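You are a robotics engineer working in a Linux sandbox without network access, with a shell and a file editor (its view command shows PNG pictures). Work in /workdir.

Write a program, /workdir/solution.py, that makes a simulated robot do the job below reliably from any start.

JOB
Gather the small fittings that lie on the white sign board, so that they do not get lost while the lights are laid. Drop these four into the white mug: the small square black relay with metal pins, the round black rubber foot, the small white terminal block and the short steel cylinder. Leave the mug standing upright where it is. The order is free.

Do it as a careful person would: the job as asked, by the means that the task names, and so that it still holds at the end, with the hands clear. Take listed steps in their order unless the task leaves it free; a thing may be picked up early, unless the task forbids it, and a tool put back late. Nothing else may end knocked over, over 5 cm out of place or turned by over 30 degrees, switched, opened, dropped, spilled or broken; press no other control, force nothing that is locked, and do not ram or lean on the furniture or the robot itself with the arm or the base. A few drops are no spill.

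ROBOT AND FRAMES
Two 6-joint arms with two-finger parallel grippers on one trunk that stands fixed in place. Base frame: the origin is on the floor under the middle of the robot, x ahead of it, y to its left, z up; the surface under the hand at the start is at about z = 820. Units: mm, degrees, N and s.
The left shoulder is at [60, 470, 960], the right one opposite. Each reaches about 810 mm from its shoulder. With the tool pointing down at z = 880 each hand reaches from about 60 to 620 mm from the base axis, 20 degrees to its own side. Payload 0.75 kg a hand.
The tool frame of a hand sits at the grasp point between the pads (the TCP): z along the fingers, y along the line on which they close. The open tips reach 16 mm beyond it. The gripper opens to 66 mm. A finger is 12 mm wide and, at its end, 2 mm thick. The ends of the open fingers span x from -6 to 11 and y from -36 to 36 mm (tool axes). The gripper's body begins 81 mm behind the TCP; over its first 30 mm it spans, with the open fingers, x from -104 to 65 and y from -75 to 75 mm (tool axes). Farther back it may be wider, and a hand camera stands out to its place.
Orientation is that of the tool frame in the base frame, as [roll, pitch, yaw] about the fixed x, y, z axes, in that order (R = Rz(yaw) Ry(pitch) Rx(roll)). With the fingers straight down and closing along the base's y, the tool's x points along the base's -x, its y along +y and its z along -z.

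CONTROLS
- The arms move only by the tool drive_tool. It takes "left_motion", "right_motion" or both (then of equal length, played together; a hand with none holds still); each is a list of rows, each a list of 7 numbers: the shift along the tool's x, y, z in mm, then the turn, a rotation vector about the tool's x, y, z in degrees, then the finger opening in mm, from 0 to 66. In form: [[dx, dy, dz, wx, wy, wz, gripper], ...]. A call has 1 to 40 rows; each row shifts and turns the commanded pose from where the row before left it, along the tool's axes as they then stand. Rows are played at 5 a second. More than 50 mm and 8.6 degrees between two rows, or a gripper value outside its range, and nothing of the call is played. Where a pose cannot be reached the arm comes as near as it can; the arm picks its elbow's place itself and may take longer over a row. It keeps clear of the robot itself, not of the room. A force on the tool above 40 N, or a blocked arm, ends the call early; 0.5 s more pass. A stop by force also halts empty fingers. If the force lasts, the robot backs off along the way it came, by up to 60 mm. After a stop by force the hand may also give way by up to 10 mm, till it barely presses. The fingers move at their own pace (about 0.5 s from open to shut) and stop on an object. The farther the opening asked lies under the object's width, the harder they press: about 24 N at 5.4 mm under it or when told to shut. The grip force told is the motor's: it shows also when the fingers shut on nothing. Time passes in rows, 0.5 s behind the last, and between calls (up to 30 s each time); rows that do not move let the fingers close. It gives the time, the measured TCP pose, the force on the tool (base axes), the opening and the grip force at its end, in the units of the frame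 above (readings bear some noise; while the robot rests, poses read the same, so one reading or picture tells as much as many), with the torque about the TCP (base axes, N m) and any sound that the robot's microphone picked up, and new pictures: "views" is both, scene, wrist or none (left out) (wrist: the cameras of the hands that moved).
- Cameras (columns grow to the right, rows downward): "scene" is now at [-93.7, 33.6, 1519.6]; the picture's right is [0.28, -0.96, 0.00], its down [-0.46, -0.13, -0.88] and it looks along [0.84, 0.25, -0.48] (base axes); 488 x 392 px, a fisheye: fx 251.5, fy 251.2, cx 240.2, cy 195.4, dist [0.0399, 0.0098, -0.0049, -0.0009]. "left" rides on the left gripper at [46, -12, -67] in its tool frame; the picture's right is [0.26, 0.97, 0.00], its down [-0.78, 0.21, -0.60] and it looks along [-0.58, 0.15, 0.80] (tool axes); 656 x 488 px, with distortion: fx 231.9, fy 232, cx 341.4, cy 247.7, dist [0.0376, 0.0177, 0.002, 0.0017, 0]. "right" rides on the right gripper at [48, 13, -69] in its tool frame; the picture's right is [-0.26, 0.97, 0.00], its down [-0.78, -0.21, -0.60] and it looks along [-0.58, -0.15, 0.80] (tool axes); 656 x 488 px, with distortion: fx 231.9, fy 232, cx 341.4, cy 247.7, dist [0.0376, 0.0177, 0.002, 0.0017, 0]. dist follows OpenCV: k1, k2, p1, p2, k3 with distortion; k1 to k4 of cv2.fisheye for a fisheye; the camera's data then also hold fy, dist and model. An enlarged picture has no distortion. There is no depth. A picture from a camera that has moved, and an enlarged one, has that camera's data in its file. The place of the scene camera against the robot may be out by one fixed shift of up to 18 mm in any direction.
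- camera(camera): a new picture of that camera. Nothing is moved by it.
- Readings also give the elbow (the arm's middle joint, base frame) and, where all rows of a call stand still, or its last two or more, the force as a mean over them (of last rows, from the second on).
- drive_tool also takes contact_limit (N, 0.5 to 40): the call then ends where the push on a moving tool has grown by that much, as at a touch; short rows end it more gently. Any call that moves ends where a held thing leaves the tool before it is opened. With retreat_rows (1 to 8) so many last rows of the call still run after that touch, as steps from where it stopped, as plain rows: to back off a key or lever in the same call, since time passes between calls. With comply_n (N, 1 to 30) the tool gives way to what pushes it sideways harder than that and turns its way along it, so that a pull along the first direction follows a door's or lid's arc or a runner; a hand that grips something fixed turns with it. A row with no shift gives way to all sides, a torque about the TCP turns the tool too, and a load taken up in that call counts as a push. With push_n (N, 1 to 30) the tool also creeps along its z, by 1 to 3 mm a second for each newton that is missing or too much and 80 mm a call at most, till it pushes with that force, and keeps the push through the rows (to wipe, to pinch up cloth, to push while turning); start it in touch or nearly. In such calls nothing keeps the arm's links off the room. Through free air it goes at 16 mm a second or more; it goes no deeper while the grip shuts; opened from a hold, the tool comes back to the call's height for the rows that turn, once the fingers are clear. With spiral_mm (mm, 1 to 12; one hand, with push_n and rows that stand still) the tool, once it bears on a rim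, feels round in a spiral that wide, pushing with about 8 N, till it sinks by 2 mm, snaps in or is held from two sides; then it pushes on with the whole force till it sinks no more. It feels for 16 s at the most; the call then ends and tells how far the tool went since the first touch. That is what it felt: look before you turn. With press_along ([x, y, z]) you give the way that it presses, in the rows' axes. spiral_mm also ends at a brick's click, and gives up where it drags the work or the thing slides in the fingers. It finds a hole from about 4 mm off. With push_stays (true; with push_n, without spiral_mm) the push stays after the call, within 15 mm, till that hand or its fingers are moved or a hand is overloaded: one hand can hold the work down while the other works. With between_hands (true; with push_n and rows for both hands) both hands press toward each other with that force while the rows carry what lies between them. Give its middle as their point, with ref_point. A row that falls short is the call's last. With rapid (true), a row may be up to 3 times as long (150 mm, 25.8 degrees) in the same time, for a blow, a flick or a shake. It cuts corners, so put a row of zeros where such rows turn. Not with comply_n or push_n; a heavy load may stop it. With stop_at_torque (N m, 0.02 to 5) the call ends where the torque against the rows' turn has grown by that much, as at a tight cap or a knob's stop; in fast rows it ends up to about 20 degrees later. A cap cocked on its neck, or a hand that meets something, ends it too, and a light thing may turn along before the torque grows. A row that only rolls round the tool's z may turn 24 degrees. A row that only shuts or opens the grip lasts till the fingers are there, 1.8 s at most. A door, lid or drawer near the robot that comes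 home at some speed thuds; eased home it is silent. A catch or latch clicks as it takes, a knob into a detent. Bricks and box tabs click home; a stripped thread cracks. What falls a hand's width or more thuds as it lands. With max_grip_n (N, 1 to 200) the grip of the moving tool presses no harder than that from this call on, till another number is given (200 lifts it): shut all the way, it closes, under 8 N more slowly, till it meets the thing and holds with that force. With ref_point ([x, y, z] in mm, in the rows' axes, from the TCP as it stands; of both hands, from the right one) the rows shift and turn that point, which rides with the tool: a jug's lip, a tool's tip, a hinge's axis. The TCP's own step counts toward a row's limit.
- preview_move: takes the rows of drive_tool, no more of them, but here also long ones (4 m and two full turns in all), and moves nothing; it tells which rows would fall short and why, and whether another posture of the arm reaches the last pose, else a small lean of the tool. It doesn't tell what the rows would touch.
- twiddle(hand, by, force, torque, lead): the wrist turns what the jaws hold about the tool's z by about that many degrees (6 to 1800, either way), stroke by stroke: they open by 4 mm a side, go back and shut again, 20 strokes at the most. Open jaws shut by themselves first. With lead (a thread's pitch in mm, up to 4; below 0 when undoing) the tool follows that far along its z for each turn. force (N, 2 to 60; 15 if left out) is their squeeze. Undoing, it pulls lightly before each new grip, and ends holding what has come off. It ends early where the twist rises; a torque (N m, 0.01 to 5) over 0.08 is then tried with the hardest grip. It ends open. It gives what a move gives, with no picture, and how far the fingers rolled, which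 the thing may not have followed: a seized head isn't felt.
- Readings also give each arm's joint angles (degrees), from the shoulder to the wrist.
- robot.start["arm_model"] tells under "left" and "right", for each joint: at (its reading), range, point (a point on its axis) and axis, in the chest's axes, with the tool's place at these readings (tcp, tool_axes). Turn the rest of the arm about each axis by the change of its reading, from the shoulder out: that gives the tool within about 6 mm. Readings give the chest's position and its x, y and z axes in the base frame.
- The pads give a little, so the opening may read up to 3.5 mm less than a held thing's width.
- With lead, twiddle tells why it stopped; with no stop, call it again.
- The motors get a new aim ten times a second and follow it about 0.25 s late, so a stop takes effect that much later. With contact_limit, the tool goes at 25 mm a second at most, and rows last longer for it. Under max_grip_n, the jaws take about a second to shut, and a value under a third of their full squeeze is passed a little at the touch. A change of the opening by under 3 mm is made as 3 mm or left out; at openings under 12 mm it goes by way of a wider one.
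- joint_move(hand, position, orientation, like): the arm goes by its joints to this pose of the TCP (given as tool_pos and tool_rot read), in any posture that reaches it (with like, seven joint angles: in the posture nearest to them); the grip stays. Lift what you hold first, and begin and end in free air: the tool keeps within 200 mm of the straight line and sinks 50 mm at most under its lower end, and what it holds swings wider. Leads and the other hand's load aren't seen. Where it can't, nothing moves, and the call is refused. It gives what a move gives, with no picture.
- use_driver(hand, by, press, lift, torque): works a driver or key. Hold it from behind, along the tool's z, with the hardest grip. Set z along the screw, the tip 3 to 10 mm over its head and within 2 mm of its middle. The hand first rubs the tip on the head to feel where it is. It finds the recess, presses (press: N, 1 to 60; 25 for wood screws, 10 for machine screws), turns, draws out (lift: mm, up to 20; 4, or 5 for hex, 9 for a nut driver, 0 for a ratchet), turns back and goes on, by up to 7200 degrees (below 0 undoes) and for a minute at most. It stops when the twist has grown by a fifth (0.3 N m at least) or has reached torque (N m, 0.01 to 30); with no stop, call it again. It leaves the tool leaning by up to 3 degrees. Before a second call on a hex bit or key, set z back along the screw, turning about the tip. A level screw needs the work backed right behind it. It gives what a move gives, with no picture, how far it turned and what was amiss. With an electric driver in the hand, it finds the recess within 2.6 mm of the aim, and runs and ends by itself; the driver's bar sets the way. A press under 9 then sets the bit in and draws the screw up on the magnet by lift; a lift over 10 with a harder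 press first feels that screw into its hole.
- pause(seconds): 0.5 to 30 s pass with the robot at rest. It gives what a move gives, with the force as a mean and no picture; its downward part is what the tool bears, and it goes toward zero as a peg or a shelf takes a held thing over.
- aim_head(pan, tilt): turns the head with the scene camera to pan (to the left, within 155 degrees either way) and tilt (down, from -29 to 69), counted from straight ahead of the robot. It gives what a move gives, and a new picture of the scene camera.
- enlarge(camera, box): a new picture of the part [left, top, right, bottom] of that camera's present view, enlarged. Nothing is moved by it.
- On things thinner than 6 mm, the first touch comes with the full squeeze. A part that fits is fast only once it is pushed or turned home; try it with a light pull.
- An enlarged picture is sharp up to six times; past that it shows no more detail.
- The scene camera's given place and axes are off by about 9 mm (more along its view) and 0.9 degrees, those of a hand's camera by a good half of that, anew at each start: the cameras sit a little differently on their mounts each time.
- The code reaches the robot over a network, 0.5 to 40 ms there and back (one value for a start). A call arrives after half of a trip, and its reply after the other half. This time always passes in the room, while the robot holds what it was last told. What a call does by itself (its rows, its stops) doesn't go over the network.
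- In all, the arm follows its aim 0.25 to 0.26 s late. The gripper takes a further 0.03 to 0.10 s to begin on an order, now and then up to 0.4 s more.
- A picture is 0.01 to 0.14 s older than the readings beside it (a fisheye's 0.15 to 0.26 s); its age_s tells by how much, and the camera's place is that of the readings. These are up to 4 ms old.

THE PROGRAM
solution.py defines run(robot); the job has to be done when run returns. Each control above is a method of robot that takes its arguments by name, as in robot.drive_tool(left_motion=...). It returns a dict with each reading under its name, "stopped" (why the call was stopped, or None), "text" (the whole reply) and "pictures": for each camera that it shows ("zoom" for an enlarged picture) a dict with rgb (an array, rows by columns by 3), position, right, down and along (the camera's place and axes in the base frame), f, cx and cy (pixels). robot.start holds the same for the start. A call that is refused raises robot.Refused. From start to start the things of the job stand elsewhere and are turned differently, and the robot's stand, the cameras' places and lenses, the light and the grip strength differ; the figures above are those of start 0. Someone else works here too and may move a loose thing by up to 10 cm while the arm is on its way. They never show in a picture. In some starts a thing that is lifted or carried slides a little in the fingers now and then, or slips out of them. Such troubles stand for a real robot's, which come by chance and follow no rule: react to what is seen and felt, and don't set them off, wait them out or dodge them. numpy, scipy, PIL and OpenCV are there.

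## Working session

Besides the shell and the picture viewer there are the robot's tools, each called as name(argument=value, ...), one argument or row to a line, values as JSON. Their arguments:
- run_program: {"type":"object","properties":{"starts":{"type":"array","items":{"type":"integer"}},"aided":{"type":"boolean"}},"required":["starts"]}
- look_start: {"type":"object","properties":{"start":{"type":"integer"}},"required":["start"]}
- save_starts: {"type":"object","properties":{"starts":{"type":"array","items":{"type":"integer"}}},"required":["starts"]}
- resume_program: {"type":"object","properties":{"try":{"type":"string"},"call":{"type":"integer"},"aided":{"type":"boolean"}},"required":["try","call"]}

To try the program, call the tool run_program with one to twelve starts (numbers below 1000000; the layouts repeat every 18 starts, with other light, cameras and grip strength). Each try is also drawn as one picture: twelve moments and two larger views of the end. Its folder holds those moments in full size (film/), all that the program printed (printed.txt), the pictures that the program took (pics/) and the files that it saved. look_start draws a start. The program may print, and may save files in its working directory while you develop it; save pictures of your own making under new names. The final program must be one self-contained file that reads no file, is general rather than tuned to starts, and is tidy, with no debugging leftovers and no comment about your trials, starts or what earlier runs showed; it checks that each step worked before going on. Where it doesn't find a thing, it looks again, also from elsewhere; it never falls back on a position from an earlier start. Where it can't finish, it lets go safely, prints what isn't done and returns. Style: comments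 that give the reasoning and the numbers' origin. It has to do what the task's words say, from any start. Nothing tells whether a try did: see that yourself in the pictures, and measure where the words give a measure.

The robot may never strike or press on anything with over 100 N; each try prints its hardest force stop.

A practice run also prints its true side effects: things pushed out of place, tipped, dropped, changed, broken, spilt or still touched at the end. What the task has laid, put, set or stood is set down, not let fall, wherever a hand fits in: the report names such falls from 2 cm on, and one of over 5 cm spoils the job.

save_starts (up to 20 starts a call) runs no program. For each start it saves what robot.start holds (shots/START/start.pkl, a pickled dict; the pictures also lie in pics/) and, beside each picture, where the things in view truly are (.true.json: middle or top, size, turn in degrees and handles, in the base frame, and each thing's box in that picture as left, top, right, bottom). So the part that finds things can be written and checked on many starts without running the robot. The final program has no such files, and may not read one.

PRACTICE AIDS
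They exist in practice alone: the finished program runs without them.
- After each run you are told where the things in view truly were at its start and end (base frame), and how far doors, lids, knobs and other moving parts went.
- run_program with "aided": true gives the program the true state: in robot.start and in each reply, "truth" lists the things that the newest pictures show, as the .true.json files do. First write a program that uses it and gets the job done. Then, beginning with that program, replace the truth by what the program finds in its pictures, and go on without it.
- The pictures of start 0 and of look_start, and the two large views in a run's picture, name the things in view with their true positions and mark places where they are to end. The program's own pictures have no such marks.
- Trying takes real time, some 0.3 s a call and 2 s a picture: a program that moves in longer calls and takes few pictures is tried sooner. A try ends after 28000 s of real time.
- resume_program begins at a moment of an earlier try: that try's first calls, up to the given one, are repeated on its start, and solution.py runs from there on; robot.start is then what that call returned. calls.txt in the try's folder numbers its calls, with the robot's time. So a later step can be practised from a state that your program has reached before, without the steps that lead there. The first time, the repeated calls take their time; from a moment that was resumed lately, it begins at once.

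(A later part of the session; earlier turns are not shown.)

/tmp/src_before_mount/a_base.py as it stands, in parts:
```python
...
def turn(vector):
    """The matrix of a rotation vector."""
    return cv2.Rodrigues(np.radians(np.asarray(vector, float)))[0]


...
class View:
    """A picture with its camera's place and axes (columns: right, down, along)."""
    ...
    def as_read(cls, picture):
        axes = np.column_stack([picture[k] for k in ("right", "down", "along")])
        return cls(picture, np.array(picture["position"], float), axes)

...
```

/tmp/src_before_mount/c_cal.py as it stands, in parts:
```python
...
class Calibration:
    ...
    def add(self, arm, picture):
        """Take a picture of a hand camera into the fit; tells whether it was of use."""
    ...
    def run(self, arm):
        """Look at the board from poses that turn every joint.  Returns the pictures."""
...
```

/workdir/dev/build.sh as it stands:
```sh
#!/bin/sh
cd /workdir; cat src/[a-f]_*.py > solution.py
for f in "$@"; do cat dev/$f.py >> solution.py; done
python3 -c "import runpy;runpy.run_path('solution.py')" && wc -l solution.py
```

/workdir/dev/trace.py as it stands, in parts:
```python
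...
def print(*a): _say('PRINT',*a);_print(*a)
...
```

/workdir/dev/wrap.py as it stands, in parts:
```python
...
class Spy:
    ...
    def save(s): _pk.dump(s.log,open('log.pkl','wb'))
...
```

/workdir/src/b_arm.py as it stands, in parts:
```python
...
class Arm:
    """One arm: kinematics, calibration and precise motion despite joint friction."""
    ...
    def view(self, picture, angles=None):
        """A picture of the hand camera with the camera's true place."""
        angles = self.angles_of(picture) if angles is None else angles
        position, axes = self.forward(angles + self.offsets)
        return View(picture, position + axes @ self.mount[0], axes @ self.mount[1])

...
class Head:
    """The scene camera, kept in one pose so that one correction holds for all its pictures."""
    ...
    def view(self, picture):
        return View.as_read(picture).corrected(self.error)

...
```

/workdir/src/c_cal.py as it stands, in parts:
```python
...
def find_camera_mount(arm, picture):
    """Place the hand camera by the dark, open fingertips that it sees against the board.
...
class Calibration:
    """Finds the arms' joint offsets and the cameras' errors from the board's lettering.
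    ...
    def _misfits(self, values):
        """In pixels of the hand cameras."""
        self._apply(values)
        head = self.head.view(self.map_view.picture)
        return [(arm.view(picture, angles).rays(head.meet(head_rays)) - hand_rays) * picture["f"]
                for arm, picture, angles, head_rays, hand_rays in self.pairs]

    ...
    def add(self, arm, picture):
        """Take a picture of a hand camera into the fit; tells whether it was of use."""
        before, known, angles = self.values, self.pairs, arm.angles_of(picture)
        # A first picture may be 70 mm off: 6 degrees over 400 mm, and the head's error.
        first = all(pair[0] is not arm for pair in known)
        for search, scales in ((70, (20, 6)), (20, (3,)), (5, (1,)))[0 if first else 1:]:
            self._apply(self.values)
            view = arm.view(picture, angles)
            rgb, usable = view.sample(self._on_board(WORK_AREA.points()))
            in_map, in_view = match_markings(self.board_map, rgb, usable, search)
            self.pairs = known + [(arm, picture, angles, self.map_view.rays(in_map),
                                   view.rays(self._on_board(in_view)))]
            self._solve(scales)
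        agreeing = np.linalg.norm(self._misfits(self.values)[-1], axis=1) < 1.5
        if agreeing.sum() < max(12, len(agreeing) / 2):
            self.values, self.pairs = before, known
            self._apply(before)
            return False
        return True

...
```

```bash
cd /workdir && nproc && cat > dev/t_cal.py <<'E'
import sys,pickle,glob,json,os,re,numpy as np,cv2
from multiprocessing import Pool
cv2.setNumThreads(1)
np.set_printoptions(precision=1,suppress=True,linewidth=250,sign=' ')
for f in ('a_base','b_arm','c_cal'): exec(open(f'/workdir/src/{f}.py').read())
class R: pass
def pic(p):
    d=json.load(open(p[:-4]+'.json')); d['rgb']=cv2.imread(p)[...,::-1].copy(); return d
def load(run):
    s=int(run.split('start')[1]); r=R(); r.start=pickle.load(open(f'/workdir/shots/{s}/start.pkl','rb'))
    arms=[Arm(r,side) for side in ('left','right')]
    fs=[f for f in sorted(glob.glob(f'/workdir/runs/{run}/pics/*.png'),key=lambda f:int(os.path.basename(f).split('_')[0])) if not os.path.basename(f).startswith('000')]
    i=next(k for k,f in enumerate(fs) if 'scene' in f)
    head=Head.__new__(Head); head.error=np.zeros(6); head.lens=View.as_read(pic(fs[i]))
    survey=[head.view(pic(f)) for f in fs[i+1:i+13]]
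    rest=fs[i+13:]; per={'left':[], 'right':[]}; z=None; seen_right=False
    for k,f in enumerate(rest):
        if 'zoom' in f: z=f
        elif 'left' in f and not seen_right: per['left'].append((f,z)); z=None
        elif 'right' in f: seen_right=True; per['right'].append((f,z)); z=None
        else: break
        if seen_right and len(per['right'])>=7: break
    return arms,head,survey,per
def one(run):
    arms,head,survey,per=load(run); cal=Calibration(head,arms,survey); out=f'{run[4:]:9s}'
    global match_markings
    orig=match_markings; log=[]
    def spy(b,rgb,u,search):
        m=orig(b,rgb,u,search); log.append((search,m)); return m
    match_markings=spy
    for arm in arms:
        mount=None; txt=''; tries=0
        for f,z in per[arm.side]:
            p=pic(f)
            if mount is None and z:
                arm.enlarge=lambda box,z=z: View(pic(z),None,None); tries+=1
                mount=find_camera_mount(arm,p)
            cal.mounts[arm]=mount or arm.told_mount
            log.clear(); ok=cal.add(arm,p)
            ag=np.linalg.norm(cal._misfits(cal.values)[-1],axis=1)<1.5 if ok else np.zeros(0)
            d=np.abs(log[0][1][0]-log[0][1][1])[:,:2].max(1) if len(log[0][1][0]) else np.zeros(1)
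            txt+=f' {np.median(d):.0f}/{log[0][0]}:{ag.sum()}of{len(ag)}'
        out+=f'\n   {arm.side[0]} mount {None if mount is None else mount[0]-arm.told_mount[0]} t{tries}{txt}'
    match_markings=orig
    return out+f'\n   head {cal.values[:6]} max z {np.abs(cal.values/cal.USUAL).max():.1f}'
if __name__=='__main__':
    runs=sys.argv[1:] or [r for r in sorted(os.listdir('/workdir/runs')) if r[:3] in('010','012','013','014') and os.path.exists('/workdir/shots/'+r.split('start')[1])]
    with Pool(4) as P:
        for o in P.imap(one,runs): print(o,flush=True)
E
OMP_NUM_THREADS=1 OPENBLAS_NUM_THREADS=1 timeout 560 python3 dev/t_cal.py
```

```text
2
start126 
   l mount [-4.7  1.3  5.8] t1 11/70:77of82 4/20:111of115 4/20:55of56 2/20:105of108 2/20:147of154
   r mount [ 1.9  2.3  3.8] t1 21/70:84of87 3/20:124of132 1/20:65of70 4/20:107of112 1/20:205of219
   head [ 0.3 -0.3 -1.5  6.1 -3.2  0.7] max z 1.9
start128 
   l mount [-3.  -0.  -7.3] t1 18/70:52of58 3/20:96of103 1/20:42of45 3/20:73of76 1/20:136of143
   r mount [-0.5 -4.2  0.5] t1 11/70:86of98 5/20:99of104 2/20:53of67 1/20:126of137 1/20:156of170
   head [ 0.2  0.5  0.5  0.7  0.9  5.3] max z 1.6
start132 
   l mount [ 0.8 -1.3 -5.4] t1 8/70:62of66 4/20:102of108 1/20:42of45 1/20:47of52 1/20:114of122
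   r mount [-1.6 -1.4 -2.9] t1 19/70:68of84 4/20:78of80 2/20:40of63 2/20:90of110 1/20:134of143
   head [ -0.4   0.4  -0.4  -6.4 -10.3   9. ] max z 1.0
start134 
   l mount [ 1.5  1.3 -9.5] t1 15/70:77of83 4/20:116of120 1/20:52of58 2/20:111of112 1/20:149of161
   r mount [  9.1  -0.9 -11.8] t1 14/70:74of82 0/20:118of121 3/20:53of65 2/20:80of95 2/20:158of174
   head [  0.6   1.   -0.8  10.  -10.2  -1.6] max z 1.1
start136 
   l mount [-0.3 -9.8 -3.4] t1 29/70:72of77 1/20:60of64 4/20:51of52 1/20:60of68 1/20:85of85
   r mount [-10.3   0.6   5.3] t1 12/70:88of88 5/20:85of88 9/20:25of28 3/20:75of79 2/20:171of179
   head [ 0.6 -1.  -0.3  9.5 10.6 -8.7] max z 1.5
start137 
   l mount [-6.6 -0.7 -2.2] t1 24/70:71of75 1/20:78of82 3/20:42of43 1/20:91of92 1/20:129of132
   r mount [-0.9 -0.2  6.8] t1 23/70:86of100 6/20:99of103 5/20:56of68 3/20:119of136 1/20:165of172
   head [ 0.1  0.1 -0.4  9.3 -0.9 -3.7] max z 1.3
start138 
   l mount [-3.2  1.6 -3.5] t1 35/70:37of41 3/20:92of94 2/20:49of51 2/20:72of72 1/20:124of129
   r mount [ 0.2 -3.1  2.4] t1 41/70:74of88 3/20:108of116 4/20:30of39 4/20:77of88 1/20:201of208
   head [-0.8 -0.6 -1.1  5.5  4.9 -7.8] max z 1.5
start139 
   l mount [ 0.2  2.8  0.8] t1 32/70:58of62 6/20:51of51 2/20:57of58 1/20:93of97 2/20:102of104
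   r mount [-4.   2.2  3. ] t1 24/70:71of73 4/20:72of77 4/20:38of43 1/20:66of72 0/20:135of144 1/20:47of52
   head [-1.1 -1.  -0.7 12.5  5.1  3. ] max z 1.7
start140 
   l mount [  1.7  -5.5 -11.8] t1 34/70:32of32 5/20:103of105 1/20:50of53 2/20:62of64 1/20:102of108
   r mount [-4.4 -6.   5.8] t1 13/70:71of80 10/20:86of94 6/20:50of73 2/20:108of125 2/20:169of178
   head [-0.2 -0.6  1.6  0.7 -2.1 -9.3] max z 2.6
start141 
   l mount [-0.7 -0.9  2.4] t1 23/70:59of67 5/20:116of122 2/20:49of51 1/20:78of82 1/20:126of132
   r mount [-7.9 -1.6  4.3] t1 24/70:75of85 6/20:93of102 6/20:31of36 3/20:106of120 2/20:174of182
   head [ -0.2  -1.1   0.3 -26.8  -6.9   4.5] max z 2.2
start142 
   l mount [ 2.4 -0.9 -1.9] t1 18/70:58of60 5/20:71of75 2/20:53of56 1/20:64of64 1/20:100of106
   r mount [-3.9 -1.1 -1.5] t1 14/70:109of117 3/20:84of94 2/20:57of61 3/20:126of135 2/20:172of176
   head [-0.1  0.2  0.  -9.8 -3.4  1.6] max z 1.4
start143 
   l mount [-4.8  2.5  8.7] t1 22/70:70of71 3/20:104of108 1/20:47of48 1/20:73of74 1/20:122of126
   r mount [ 5.6  5.9 -5.7] t1 18/70:71of77 3/20:90of95 1/20:58of89 1/20:72of89 1/20:122of137
   head [ 0.9 -0.6  0.3 -7.2  5.8 16.8] max z 1.4
start146 
   l mount [ 3.8  6.8 -6.2] t1 17/70:70of75 2/20:110of118 2/20:48of51 3/20:61of65 1/20:133of139
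   r mount [ 7.1 -0.6  1.1] t1 19/70:81of89 6/20:120of127 2/20:45of64 2/20:93of110 1/20:138of141
   head [ 0.2  0.6 -0.6  9.8 10.5  9.7] max z 1.2
start150 
   l mount [ 0.5  1.5 -6.5] t1 40/70:83of88 4/20:95of98 2/20:50of50 5/20:50of53 1/20:123of130
   r mount [ 1.2 -0.3  6.2] t1 21/70:76of85 1/20:118of119 1/20:54of69 1/20:97of108 1/20:128of142
   head [ -0.    0.1  -0.  -12.6   9.5   9.3] max z 1.0
start152 
   l mount [-7.7  2.6 -8.1] t1 5/70:75of76 2/20:85of93 3/20:38of40 2/20:83of87 1/20:124of132
   r mount [-4.7 -3.6  1.6] t1 9/70:73of82 2/20:110of113 1/20:41of51 2/20:114of124 1/20:206of215
   head [-0.8  0.  -0.1  0.5  3.2  9.2] max z 0.9
start200 
   l mount [-2.6 -4.4  3.9] t1 17/70:45of48 2/20:89of98 2/20:52of52 3/20:46of47 1/20:112of115
   r mount [-2.5 -1.8 -3.6] t1 20/70:73of92 5/20:86of94 2/20:40of67 1/20:89of101 1/20:132of136
   head [ -0.   -0.2  -0.2 -15.3 -12.5   7. ] max z 1.3
start201 
   l mount [ 1.6 -5.8  0. ] t1 44/70:80of86 2/20:118of122 2/20:53of55 2/20:86of86 1/20:125of129
   r mount [-6.7  5.8 -7. ] t1 28/70:69of86 10/20:72of77 3/20:52of68 2/20:99of117 2/20:160of166
   head [-0.9 -0.4 -1.3  2.8 -3.4  1.7] max z 1.5
start202 
   l mount [ -1.7   2.3 -10.1] t1 10/70:81of81 6/20:68of72 1/20:51of52 1/20:95of98 1/20:122of124
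   r mount [-4.9 -6.6  2.9] t1 18/70:111of127 6/20:95of100 3/20:78of86 3/20:149of155 2/20:169of180
   head [-0.4 -0.1  0.9 -5.9 -7.9  6.7] max z 1.5
start203 
   l mount [ 1.3  1.  -5. ] t1 30/70:97of97 2/20:109of111 3/20:55of61 2/20:123of125 1/20:142of144
   r mount [ 4.4  2.1  4.1] t1 12/70:63of64 1/20:92of97 2/20:52of55 1/20:79of84 1/20:169of181 0/20:60of65 2/20:34of48
   head [ 0.4  0.3  0.2  3.8  6.3  4.4] max z 0.9
start204 
   l mount [-1.2 -2.2 -5.3] t1 30/70:64of67 3/20:110of117 1/20:38of44 2/20:43of44 1/20:116of120
   r mount [-6.3  3.2  1.8] t1 23/70:66of83 5/20:83of83 3/20:34of48 3/20:68of80 2/20:110of115
   head [-0.1 -0.1 -0.7 14.6  0.4 10.9] max z 1.2
start205 
   l mount [ 2.4  1.5 -4. ] t1 14/70:51of52 4/20:95of103 2/20:37of39 1/20:46of48 1/20:109of112
   r mount [ 3.2  0.5 -9.5] t1 17/70:62of71 5/20:73of76 1/20:72of82 2/20:84of105 1/20:121of129
   head [ 0.2 -0.3  0.8  3.5 -3.4  7.5] max z 1.8
start206 
   l mount [-10.6   5.2   1.1] t1 9/70:80of81 4/20:84of88 4/20:37of38 1/20:94of97 2/20:116of126
   r mount [ 0.2 -1.2 -0.9] t1 8/70:76of82 2/20:125of130 2/20:54of62 1/20:119of130 1/20:201of209
   head [ 0.2  0.4  0.3  7.1 -4.7  7.7] max z 1.0
start207 
   l mount [-0.8 -4.2 -4.2] t1 20/70:88of88 2/20:97of98 2/20:57of59 2/20:81of82 2/20:111of117
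   r mount [ 0.5 -0.2  6.2] t1 22/70:85of96 5/20:106of110 6/20:51of68 4/20:107of122 1/20:155of166
   head [-0.1 -0.1 -1.1  8.7  9.  -6.8] max z 1.4
start208 
   l mount [ 3.3 -0.  -0.4] t1 27/70:68of69 3/20:82of91 5/20:49of50 1/20:62of65 2/20:108of113
   r mount [-14.1  -2.4   8.4] t1 9/70:96of101 4/20:72of75 5/20:15of23 3/20:61of65 2/20:151of161
   head [ 0.1 -0.6 -0.1  7.5  3.9  8. ] max z 1.2
start209 
   l mount [ 0.7 -0.2 -1. ] t1 29/70:64of64 2/20:87of88 4/20:50of52 3/20:49of50 1/20:96of100
   r mount [-0.5 -2.   1.3] t1 26/70:71of77 8/20:99of104 7/20:42of60 3/20:93of104 1/20:147of151
   head [ 0.  -0.5  0.9  2.7  3.4 -2.3] max z 1.3
start210 
   l mount [-7.8  7.1  3.8] t1 26/70:63of70 5/20:77of78 2/20:52of53 1/20:82of86 2/20:145of151
   r mount [-0.1 -4.4 -3.4] t1 44/70:74of82 3/20:115of123 4/20:31of43 2/20:96of104 1/20:206of218
   head [ 0.2  0.3 -0.7 -2.6 -1.3  0.6] max z 1.8
start211 
   l mount [ 2.2 -3.1 -2.4] t1 32/70:54of61 9/20:40of41 3/20:47of47 1/20:78of82 2/20:101of102
   r mount [-2.3  2.   4.6] t1 22/70:99of99 2/20:93of95 5/20:55of61 2/20:109of116 1/20:162of166 1/20:52of58
   head [-0.4  0.4 -1.2  5.6 21.  -5.6] max z 1.8
start212 
   l mount [-8.2 -0.3  1.9] t1 38/70:36of37 6/20:83of85 6/20:27of30 1/20:48of54 1/20:96of102
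   r mount [-5.6 -0.5 -4.8] t1 14/70:70of82 10/20:71of73 5/20:40of60 3/20:95of110 3/20:153of162
   head [-0.2 -1.   1.1 -4.6 -9.6  2.6] max z 2.5
start213 
   l mount [ 1.8  1.8  0.2] t1 22/70:71of77 4/20:129of134 1/20:55of57 2/20:98of106 1/20:133of139
   r mount [-6.6 -0.4  5.1] t1 24/70:63of71 5/20:101of114 6/20:34of44 3/20:75of83 2/20:142of156
   head [ 0.  -0.1  0.3 -6.8 -1.4  5.4] max z 1.6
start214 
   l mount [-7.6  6.3  1.2] t1 30/70:97of97 7/20:71of77 2/20:46of52 1/20:102of103 1/20:113of119
   r mount [-0.2 -0.3 -4.8] t1 21/70:138of145 2/20:89of98 2/20:64of69 1/20:134of146 1/20:195of203
   head [-1.  -1.  -0.  -5.3  7.7 10.2] max z 1.2
start215 
   l mount [ 0.2 -3.2  5.2] t1 32/70:73of79 6/20:116of118 3/20:55of57 1/20:83of86 1/20:135of146
   r mount None t7 19/70:92of103 4/20:86of92 15/20:0.0of0 11/20:0.0of0 5/20:0.0of0 5/20:106of129 4/20:0.0of0
   head [-0.5  0.8 -1.2 -5.1 -0.5  7.1] max z 3.3
start216 
   l mount [ 4.3  0.2 -8. ] t1 8/70:59of60 2/20:118of119 2/20:54of55 1/20:68of71 1/20:117of125
   r mount [-1.2  3.2 -1.1] t1 20/70:63of69 1/20:107of112 2/20:53of64 3/20:89of94 2/20:194of204
   head [-0.1  0.1 -1.   2.5  6.   8.9] max z 1.6
start217 
   l mount [ 0.1  0.6  0.9] t1 38/70:64of65 3/20:86of93 3/20:48of51 1/20:75of76 1/20:109of110
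   r mount [-4.8 -5.2 -1.1] t1 30/70:88of90 4/20:99of106 4/20:33of34 3/20:65of77 2/20:184of198 3/20:0.0of0 3/20:0.0of0
   head [-0.5 -0.   0.1  3.2  3.7 13.9] max z 1.9
```

```bash
cd /workdir && python3 - <<'E'
p='src/c_cal.py'; s=open(p).read()
s=s.replace('''        # A first picture may be 70 mm off: 6 degrees over 400 mm, and the head's error.
''','''        # A first picture may be 100 mm off: 6 degrees over 400 mm, and 3 of the head over 1100.
''').replace('((70, (20, 6)), (20, (3,)), (5, (1,)))','((100, (20, 6)), (20, (3,)), (5, (1,)))')
open(p,'w').write(s)
p='dev/t_cal.py'; s=open(p).read()
s=s.replace("    survey=[head.view(pic(f)) for f in fs[i+1:i+13]]\n","""    def hp(f):
        d=pic(f); T=turn(eval(os.environ.get('TURN','[0,0,0]')))
        for k in ('right','down','along'): d[k]=T@np.array(d[k])
        return d
    survey=[head.view(hp(f)) for f in fs[i+1:i+13]]
""")
open(p,'w').write(s)
E
export OMP_NUM_THREADS=1 OPENBLAS_NUM_THREADS=1
R="013_start201 014_start210 014_start212 010_start138 010_start140 012_start150"
time python3 dev/t_cal.py $R; echo; TURN='[0,2.5,2.5]' python3 dev/t_cal.py $R; echo;  TURN='[0,-2.5,-2.5]' python3 dev/t_cal.py $R
```

```text
start201 
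   l mount [ 1.6 -5.8  0. ] t1 49/100:83of90 2/20:119of122 1/20:53of54 1/20:86of86 1/20:122of125
   r mount [-6.7  5.8 -7. ] t1 29/100:67of87 8/20:69of76 2/20:53of68 2/20:97of113 2/20:159of166
   head [-0.9 -0.4 -1.3  3.4 -3.5  2.2] max z 1.5
start210 
   l mount [-7.8  7.1  3.8] t1 31/100:65of73 4/20:74of75 4/20:51of52 1/20:82of85 2/20:145of152
   r mount [-0.1 -4.4 -3.4] t1 45/100:77of86 3/20:116of124 3/20:31of44 2/20:96of106 1/20:206of218
   head [ 0.2  0.3 -0.7 -2.5 -1.4  0.9] max z 1.8
start212 
   l mount [-8.2 -0.3  1.9] t1 39/100:35of36 6/20:83of85 5/20:28of32 1/20:49of56 1/20:96of102
   r mount [-5.6 -0.5 -4.8] t1 16/100:69of81 9/20:71of73 5/20:44of69 3/20:92of106 3/20:153of161
   head [-0.2 -1.   1.1 -4.7 -9.8  2. ] max z 2.5
start138 
   l mount [-3.2  1.6 -3.5] t1 47/100:41of44 2/20:92of94 2/20:51of52 2/20:69of70 1/20:123of129
   r mount [ 0.2 -3.1  2.4] t1 42/100:76of90 3/20:108of116 4/20:30of40 4/20:75of86 1/20:195of205
   head [-0.8 -0.6 -1.1  5.6  4.6 -7.7] max z 1.5
start140 
   l mount [  1.7  -5.5 -11.8] t1 37/100:33of37 9/20:103of104 2/20:45of51 1/20:60of62 1/20:97of104
   r mount [-4.4 -6.   5.8] t1 14/100:72of82 11/20:86of93 6/20:51of76 2/20:105of123 2/20:164of174
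   head [-0.2 -0.6  1.6  1.1 -2.2 -9.4] max z 2.5
start150 
   l mount [ 0.5  1.5 -6.5] t1 41/100:79of86 4/20:92of96 1/20:45of46 5/20:51of53 1/20:130of134
   r mount [ 1.2 -0.3  6.2] t1 21/100:75of88 1/20:117of119 1/20:57of72 1/20:93of104 1/20:124of138
   head [ -0.    0.1  -0.  -12.5   9.4   9.4] max z 1.0

start201 
   l mount [ 1.6 -5.8  0. ] t1 76/100:49of64 9/20:109of112 1/20:49of51 2/20:79of81 1/20:133of146
   r mount [-6.7  5.8 -7. ] t1 23/100:83of114 6/20:92of95 3/20:62of77 3/20:92of104 2/20:164of170
   head [-0.9 -3.  -3.8  2.6 -2.9  1.4] max z 4.2
start210 
   l mount [-7.8  7.1  3.8] t1 49/100:54of56 2/20:74of75 3/20:35of38 1/20:61of62 2/20:123of128
   r mount [-0.1 -4.4 -3.4] t1 37/100:66of77 4/20:106of116 4/20:28of35 2/20:82of87 1/20:184of191
   head [ 0.2 -2.3 -3.2 -3.5 -1.7 -0.7] max z 3.6
start212 
   l mount [-8.2 -0.3  1.9] t1 84/100:37of44 8/20:76of81 4/20:23of32 2/20:33of39 2/20:80of93
   r mount [-5.6 -0.5 -4.8] t1 24/100:94of111 8/20:98of107 5/20:55of73 2/20:90of104 2/20:160of169
   head [-0.3 -3.6 -1.4 -5.5 -7.1 -0.2] max z 4.0
start138 
   l mount [-3.2  1.6 -3.5] t1 50/100:37of42 3/20:91of95 3/20:44of49 3/20:56of61 2/20:113of120
   r mount [ 0.2 -3.1  2.4] t1 34/100:70of81 7/20:119of132 4/20:36of43 4/20:62of74 1/20:188of198
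   head [-0.9 -3.  -3.6  6.8  6.4 -7.1] max z 4.0
start140 
   l mount [  1.7  -5.5 -11.8] t1 76/100:24of26 8/20:105of114 2/20:42of46 1/20:54of55 1/20:87of92
   r mount [-4.4 -6.   5.8] t1 22/100:105of117 8/20:103of108 6/20:57of85 2/20:99of119 2/20:175of188
   head [-0.2 -3.1 -0.9  0.1 -1.1 -9.4] max z 3.5
start150 
   l mount [ 0.5  1.5 -6.5] t1 46/100:73of74 6/20:85of100 2/20:39of41 5/20:45of48 2/20:105of111
   r mount [ 1.2 -0.3  6.2] t1 14/100:89of105 1/20:113of117 2/20:54of61 2/20:80of101 0/20:109of119
   head [  0.   -2.3  -2.5 -12.    8.7   9.4] max z 2.8

start201 
   l mount [ 1.6 -5.8  0. ] t1 49/100:84of92 10/20:133of136 1/20:65of67 1/20:99of103 1/20:146of153
   r mount [-6.7  5.8 -7. ] t1 36/100:72of89 5/20:73of74 3/20:55of66 2/20:98of112 2/20:160of164
   head [-0.9  2.1  1.2  2.  -3.5  1.5] max z 2.3
start210 
   l mount [-7.8  7.1  3.8] t1 63/100:52of54 8/20:83of85 3/20:44of45 1/20:89of89 1/20:157of160
   r mount [-0.1 -4.4 -3.4] t1 54/100:81of85 3/20:119of125 3/20:37of46 3/20:97of109 1/20:218of225
   head [ 0.2  2.8  1.8 -2.8 -1.   0.8] max z 3.1
start212 
   l mount [-8.2 -0.3  1.9] t1 35/100:50of53 7/20:80of86 5/20:32of35 2/20:55of60 1/20:98of104
   r mount [-5.6 -0.5 -4.8] t1 18/100:73of80 10/20:81of84 5/20:39of64 3/20:99of113 2/20:163of172
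   head [-0.4  1.4  3.6 -6.1 -8.1  0.3] max z 4.0
start138 
   l mount [-3.2  1.6 -3.5] t1 53/100:40of40 5/20:92of92 1/20:56of57 2/20:82of82 1/20:133of136
   r mount [ 0.2 -3.1  2.4] t1 50/100:74of83 2/20:117of127 3/20:35of42 4/20:78of88 1/20:204of212
   head [-0.8  2.   1.4  6.6  4.3 -6.8] max z 2.2
start140 
   l mount [  1.7  -5.5 -11.8] t1 33/100:45of53 3/20:122of125 1/20:62of65 2/20:63of63 1/20:110of115
   r mount [-4.4 -6.   5.8] t1 24/100:71of79 9/20:95of102 6/20:52of65 2/20:124of136 2/20:179of188
   head [-0.2  1.9  4.1  1.1 -3.  -8.8] max z 4.6
start150 
   l mount [ 0.5  1.5 -6.5] t1 74/100:82of85 3/20:106of112 1/20:51of52 5/20:52of55 1/20:124of128
   r mount [ 1.2 -0.3  6.2] t1 29/100:68of76 1/20:117of121 2/20:51of66 1/20:118of130 1/20:145of162
   head [ -0.    2.7   2.5 -12.3   9.    9.9] max z 3.0
real	0m41.116s
user	1m14.845s
sys	0m4.702s
```

```bash
cd /workdir && dev/build.sh && md5sum solution.py && awk 'length>110' solution.py | head
```

```text
1410 solution.py
8d827f4cbe7d1b8b927c31ab1bb10c15  solution.py
```

run_program(
  starts=[215,307,318,315],
  aided=false,
)

```text
start 215: the program ran to its end; ended at 293 s after 186 calls; force stops 0; side effects: none; picture: runs/018_start215/film.png
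truly, at the start (base frame, mm): small black relay middle [422.0, 326.0, 824.0], turned -164.0 degrees; mug middle [458.0, 110.0, 867.0], turned 157.0 degrees; terminal block middle [550.0, -66.0, 826.0], turned 130.0 degrees; rubber bumper middle [593.0, 321.0, 824.0], turned -154.0 degrees; steel sign standoff middle [543.0, 25.0, 829.0], turned -152.0 degrees; curled blue liner scrap middle [405.0, -319.0, 834.0], its own corners [[438.0, -392.0, 837.0], [435.0, -289.0, 829.0], [439.0, -287.0, 827.0], [438.0, -387.0, 837.0]], 66% lying open
truly, at the end (base frame, mm): small black relay middle [495.0, 88.0, 836.0], turned 171.0 degrees; mug middle [458.0, 110.0, 867.0], turned 157.0 degrees; terminal block middle [452.0, 100.0, 833.0], turned 6.0 degrees; rubber bumper middle [473.0, 93.0, 831.0], turned 172.0 degrees; steel sign standoff middle [481.0, 111.0, 836.0], turned 15.0 degrees; curled blue liner scrap middle [405.0, -319.0, 834.0], its own corners [[438.0, -392.0, 837.0], [435.0, -289.0, 829.0], [439.0, -287.0, 827.0], [438.0, -387.0, 837.0]], 66% lying open; self-adhesive light strip middle [534.0, -290.0, 829.0], its own corners [[502.0, -295.0, 821.0], [881.0, -155.0, 823.0], [881.0, -155.0, 829.0], [501.0, -299.0, 821.0]], 98% lying open; blue backing liner middle [535.0, -290.0, 829.0], its own corners [[462.0, -279.0, 826.0], [880.0, -154.0, 823.0], [880.0, -154.0, 829.0], [461.0, -283.0, 822.0]], 99% lying open
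truly, parts that move: black smartphone side button slides from 0 (shut) to 1 (open) mm: -0 at the start, -0 to -0 on the way, -0 at the end
The relay is in the mug.
The rubber foot is in the mug.
The terminal block is in the mug.
The steel cylinder is in the mug.

start 307: the program ran to its end; ended at 228 s after 167 calls; force stops 0; side effects: none; picture: runs/018_start307/film.png
truly, at the start (base frame, mm): small black relay middle [432.0, 57.0, 824.0], turned 118.0 degrees; mug middle [462.0, -36.0, 867.0], turned -144.0 degrees; terminal block middle [567.0, -164.0, 826.0], turned 116.0 degrees; rubber bumper middle [674.0, 175.0, 824.0], turned -22.0 degrees; steel sign standoff middle [461.0, -228.0, 829.0], turned 101.0 degrees; curled blue liner scrap middle [405.0, -419.0, 834.0], its own corners [[438.0, -492.0, 837.0], [435.0, -389.0, 829.0], [439.0, -387.0, 827.0], [438.0, -487.0, 837.0]], 66% lying open; self-adhesive light strip middle [534.0, -390.0, 829.0], its own corners [[502.0, -395.0, 821.0], [881.0, -255.0, 823.0], [881.0, -255.0, 829.0], [501.0, -399.0, 821.0]], 98% lying open; blue backing liner middle [535.0, -390.0, 829.0], its own corners [[462.0, -379.0, 826.0], [880.0, -254.0, 823.0], [880.0, -254.0, 829.0], [461.0, -383.0, 822.0]], 99% lying open
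truly, at the end (base frame, mm): small black relay middle [460.0, -35.0, 831.0], turned 15.0 degrees; mug middle [463.0, -36.0, 867.0], turned -144.0 degrees; rubber bumper middle [483.0, -30.0, 836.0], turned -43.0 degrees; steel sign standoff middle [493.0, -13.0, 836.0], turned 113.0 degrees; curled blue liner scrap middle [405.0, -419.0, 834.0], its own corners [[438.0, -492.0, 837.0], [435.0, -389.0, 829.0], [439.0, -387.0, 827.0], [438.0, -487.0, 837.0]], 66% lying open; self-adhesive light strip middle [534.0, -390.0, 829.0], its own corners [[502.0, -395.0, 821.0], [881.0, -255.0, 823.0], [881.0, -255.0, 829.0], [501.0, -399.0, 821.0]], 98% lying open; blue backing liner middle [535.0, -390.0, 829.0], its own corners [[462.0, -379.0, 826.0], [880.0, -254.0, 823.0], [880.0, -254.0, 829.0], [461.0, -383.0, 822.0]], 99% lying open
truly, parts that move: black smartphone side button slides from 0 (shut) to 1 (open) mm: -0 at the start, -0 to -0 on the way, -0 at the end
Setback: the terminal block is not where it was seen
The relay is in the mug.
The rubber foot is in the mug.
The terminal block is in the mug.
The steel cylinder is in the mug.

start 318: the program ran to its end; ended at 218 s after 152 calls; force stops 0; side effects: none; picture: runs/018_start318/film.png
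truly, at the start (base frame, mm): small black relay middle [464.0, 118.0, 824.0], turned 34.0 degrees; mug middle [483.0, 8.0, 867.0], turned 4.0 degrees; terminal block middle [504.0, -71.0, 826.0], turned 91.0 degrees; rubber bumper middle [606.0, 260.0, 824.0], turned 37.0 degrees; steel sign standoff middle [409.0, 95.0, 829.0], turned 141.0 degrees; curled blue liner scrap middle [405.0, -369.0, 834.0], its own corners [[438.0, -442.0, 837.0], [435.0, -339.0, 829.0], [439.0, -337.0, 827.0], [438.0, -437.0, 837.0]], 66% lying open
truly, at the end (base frame, mm): small black relay middle [460.0, 10.0, 840.0], turned -48.0 degrees; mug middle [483.0, 8.0, 867.0], turned 4.0 degrees; terminal block middle [458.0, -15.0, 835.0], turned -29.0 degrees; rubber bumper middle [461.0, 10.0, 831.0], turned 8.0 degrees; steel sign standoff middle [479.0, -9.0, 836.0], turned -88.0 degrees; curled blue liner scrap middle [405.0, -369.0, 834.0], its own corners [[438.0, -442.0, 837.0], [435.0, -339.0, 829.0], [439.0, -337.0, 827.0], [438.0, -437.0, 837.0]], 66% lying open; self-adhesive light strip middle [534.0, -340.0, 829.0], its own corners [[502.0, -345.0, 821.0], [881.0, -205.0, 823.0], [881.0, -205.0, 829.0], [501.0, -349.0, 821.0]], 98% lying open; blue backing liner middle [535.0, -340.0, 829.0], its own corners [[462.0, -329.0, 826.0], [880.0, -204.0, 823.0], [880.0, -204.0, 829.0], [461.0, -333.0, 822.0]], 99% lying open
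truly, parts that move: black smartphone side button slides from 0 (shut) to 1 (open) mm: -0 at the start, -0 to -0 on the way, -0 at the end
The relay is in the mug.
The rubber foot is in the mug.
The terminal block is in the mug.
The steel cylinder is in the mug.

start 315: the program ran to its end; ended at 192 s after 146 calls; force stops 0; side effects: none; picture: runs/018_start315/film.png
truly, at the start (base frame, mm): mug middle [539.0, 217.0, 867.0], turned 177.0 degrees; terminal block middle [434.0, 20.0, 826.0], turned 164.0 degrees; rubber bumper middle [625.0, 326.0, 824.0], turned -90.0 degrees; steel sign standoff middle [384.0, 87.0, 829.0], turned -1.0 degrees; curled blue liner scrap middle [405.0, -319.0, 834.0], its own corners [[438.0, -392.0, 837.0], [435.0, -289.0, 829.0], [439.0, -287.0, 827.0], [438.0, -387.0, 837.0]], 66% lying open; self-adhesive light strip middle [533.0, -290.0, 829.0], its own corners [[502.0, -295.0, 821.0], [881.0, -155.0, 823.0], [881.0, -155.0, 829.0], [500.0, -300.0, 821.0]], 98% lying open; blue backing liner middle [535.0, -290.0, 829.0], its own corners [[462.0, -279.0, 826.0], [880.0, -154.0, 823.0], [880.0, -154.0, 829.0], [461.0, -283.0, 822.0]], 99% lying open
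truly, at the end (base frame, mm): small black relay middle [558.0, 213.0, 831.0], turned -20.0 degrees; mug middle [539.0, 217.0, 867.0], turned 177.0 degrees; terminal block middle [553.0, 213.0, 842.0], turned 152.0 degrees; rubber bumper middle [568.0, 235.0, 831.0], turned -60.0 degrees; steel sign standoff middle [579.0, 205.0, 836.0], turned 102.0 degrees; curled blue liner scrap middle [405.0, -319.0, 834.0], its own corners [[438.0, -392.0, 837.0], [435.0, -289.0, 829.0], [439.0, -287.0, 827.0], [438.0, -387.0, 837.0]], 66% lying open; self-adhesive light strip middle [533.0, -290.0, 829.0], its own corners [[502.0, -295.0, 821.0], [881.0, -155.0, 823.0], [881.0, -155.0, 829.0], [500.0, -300.0, 821.0]], 98% lying open; blue backing liner middle [535.0, -290.0, 829.0], its own corners [[462.0, -279.0, 826.0], [880.0, -154.0, 823.0], [880.0, -154.0, 829.0], [461.0, -283.0, 822.0]], 99% lying open
truly, parts that move: black smartphone side button slides from 0 (shut) to 1 (open) mm: -0 at the start, -0 to -0 on the way, -0 at the end
The relay is in the mug.
The rubber foot is in the mug.
The terminal block is in the mug.
The steel cylinder is in the mug.
```

```bash
cd /workdir && python3 - <<'E'
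from PIL import Image, ImageDraw
import glob,os
W,H=380,283
m=Image.new('RGB',(W*4,H*2))
for k,r in enumerate(['018_start215','018_start307','018_start318','018_start315']):
    fs=sorted(glob.glob(f'runs/{r}/pics/*.png'))[3:]
    names=[os.path.basename(f)[:-4] for f in fs]
    print(r,' '.join(names[13:30]))
    for j,side in enumerate(('left','right')):
        i=next(i for i,n in enumerate(names) if side in n)
        im=Image.open(fs[i+1]).convert('RGB').resize((W,H)); ImageDraw.Draw(im).text((4,4),r+' '+side,fill=(255,0,0)); m.paste(im,(k*W,j*H))
m.save('/tmp/m.png')
E
ls runs/018_start307/pics | grep png | tail -45 | tr '\n' ' '
```

```text
018_start215 021_left 022_zoom 025_left 027_left 030_left 032_left 036_right 037_zoom 040_right 042_right 045_right 047_right 050_right 052_zoom 053_zoom 054_zoom 055_zoom
018_start307 020_left 021_zoom 024_left 026_left 029_left 031_left 035_right 036_zoom 039_right 041_right 044_right 046_right 049_zoom 050_zoom 051_zoom 052_zoom 053_zoom
018_start318 021_left 022_zoom 025_left 027_left 030_left 032_left 036_right 037_zoom 040_right 042_right 045_right 047_right 050_zoom 051_zoom 052_zoom 053_zoom 054_zoom
018_start315 020_left 021_zoom 024_left 026_left 029_left 031_left 035_right 036_zoom 039_right 041_right 044_right 046_right 049_zoom 050_zoom 051_zoom 052_zoom 053_zoom
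059_zoom.png 060_zoom.png 063_zoom.png 067_zoom.png 068_zoom.png 077_right.png 087_zoom.png 090_zoom.png 091_zoom.png 095_zoom.png 096_zoom.png 097_zoom.png 098_zoom.png 099_zoom.png 100_zoom.png 101_zoom.png 102_zoom.png 103_zoom.png 104_zoom.png 105_zoom.png 106_zoom.png 109_zoom.png 111_zoom.png 112_zoom.png 119_right.png 131_left.png 136_zoom.png 137_zoom.png 144_left.png 153_zoom.png 156_zoom.png 157_zoom.png 168_left.png 180_zoom.png 181_zoom.png 182_zoom.png 183_zoom.png 184_zoom.png 185_zoom.png 186_zoom.png 187_zoom.png 188_zoom.png 189_zoom.png 190_zoom.png 191_zoom.png 
```

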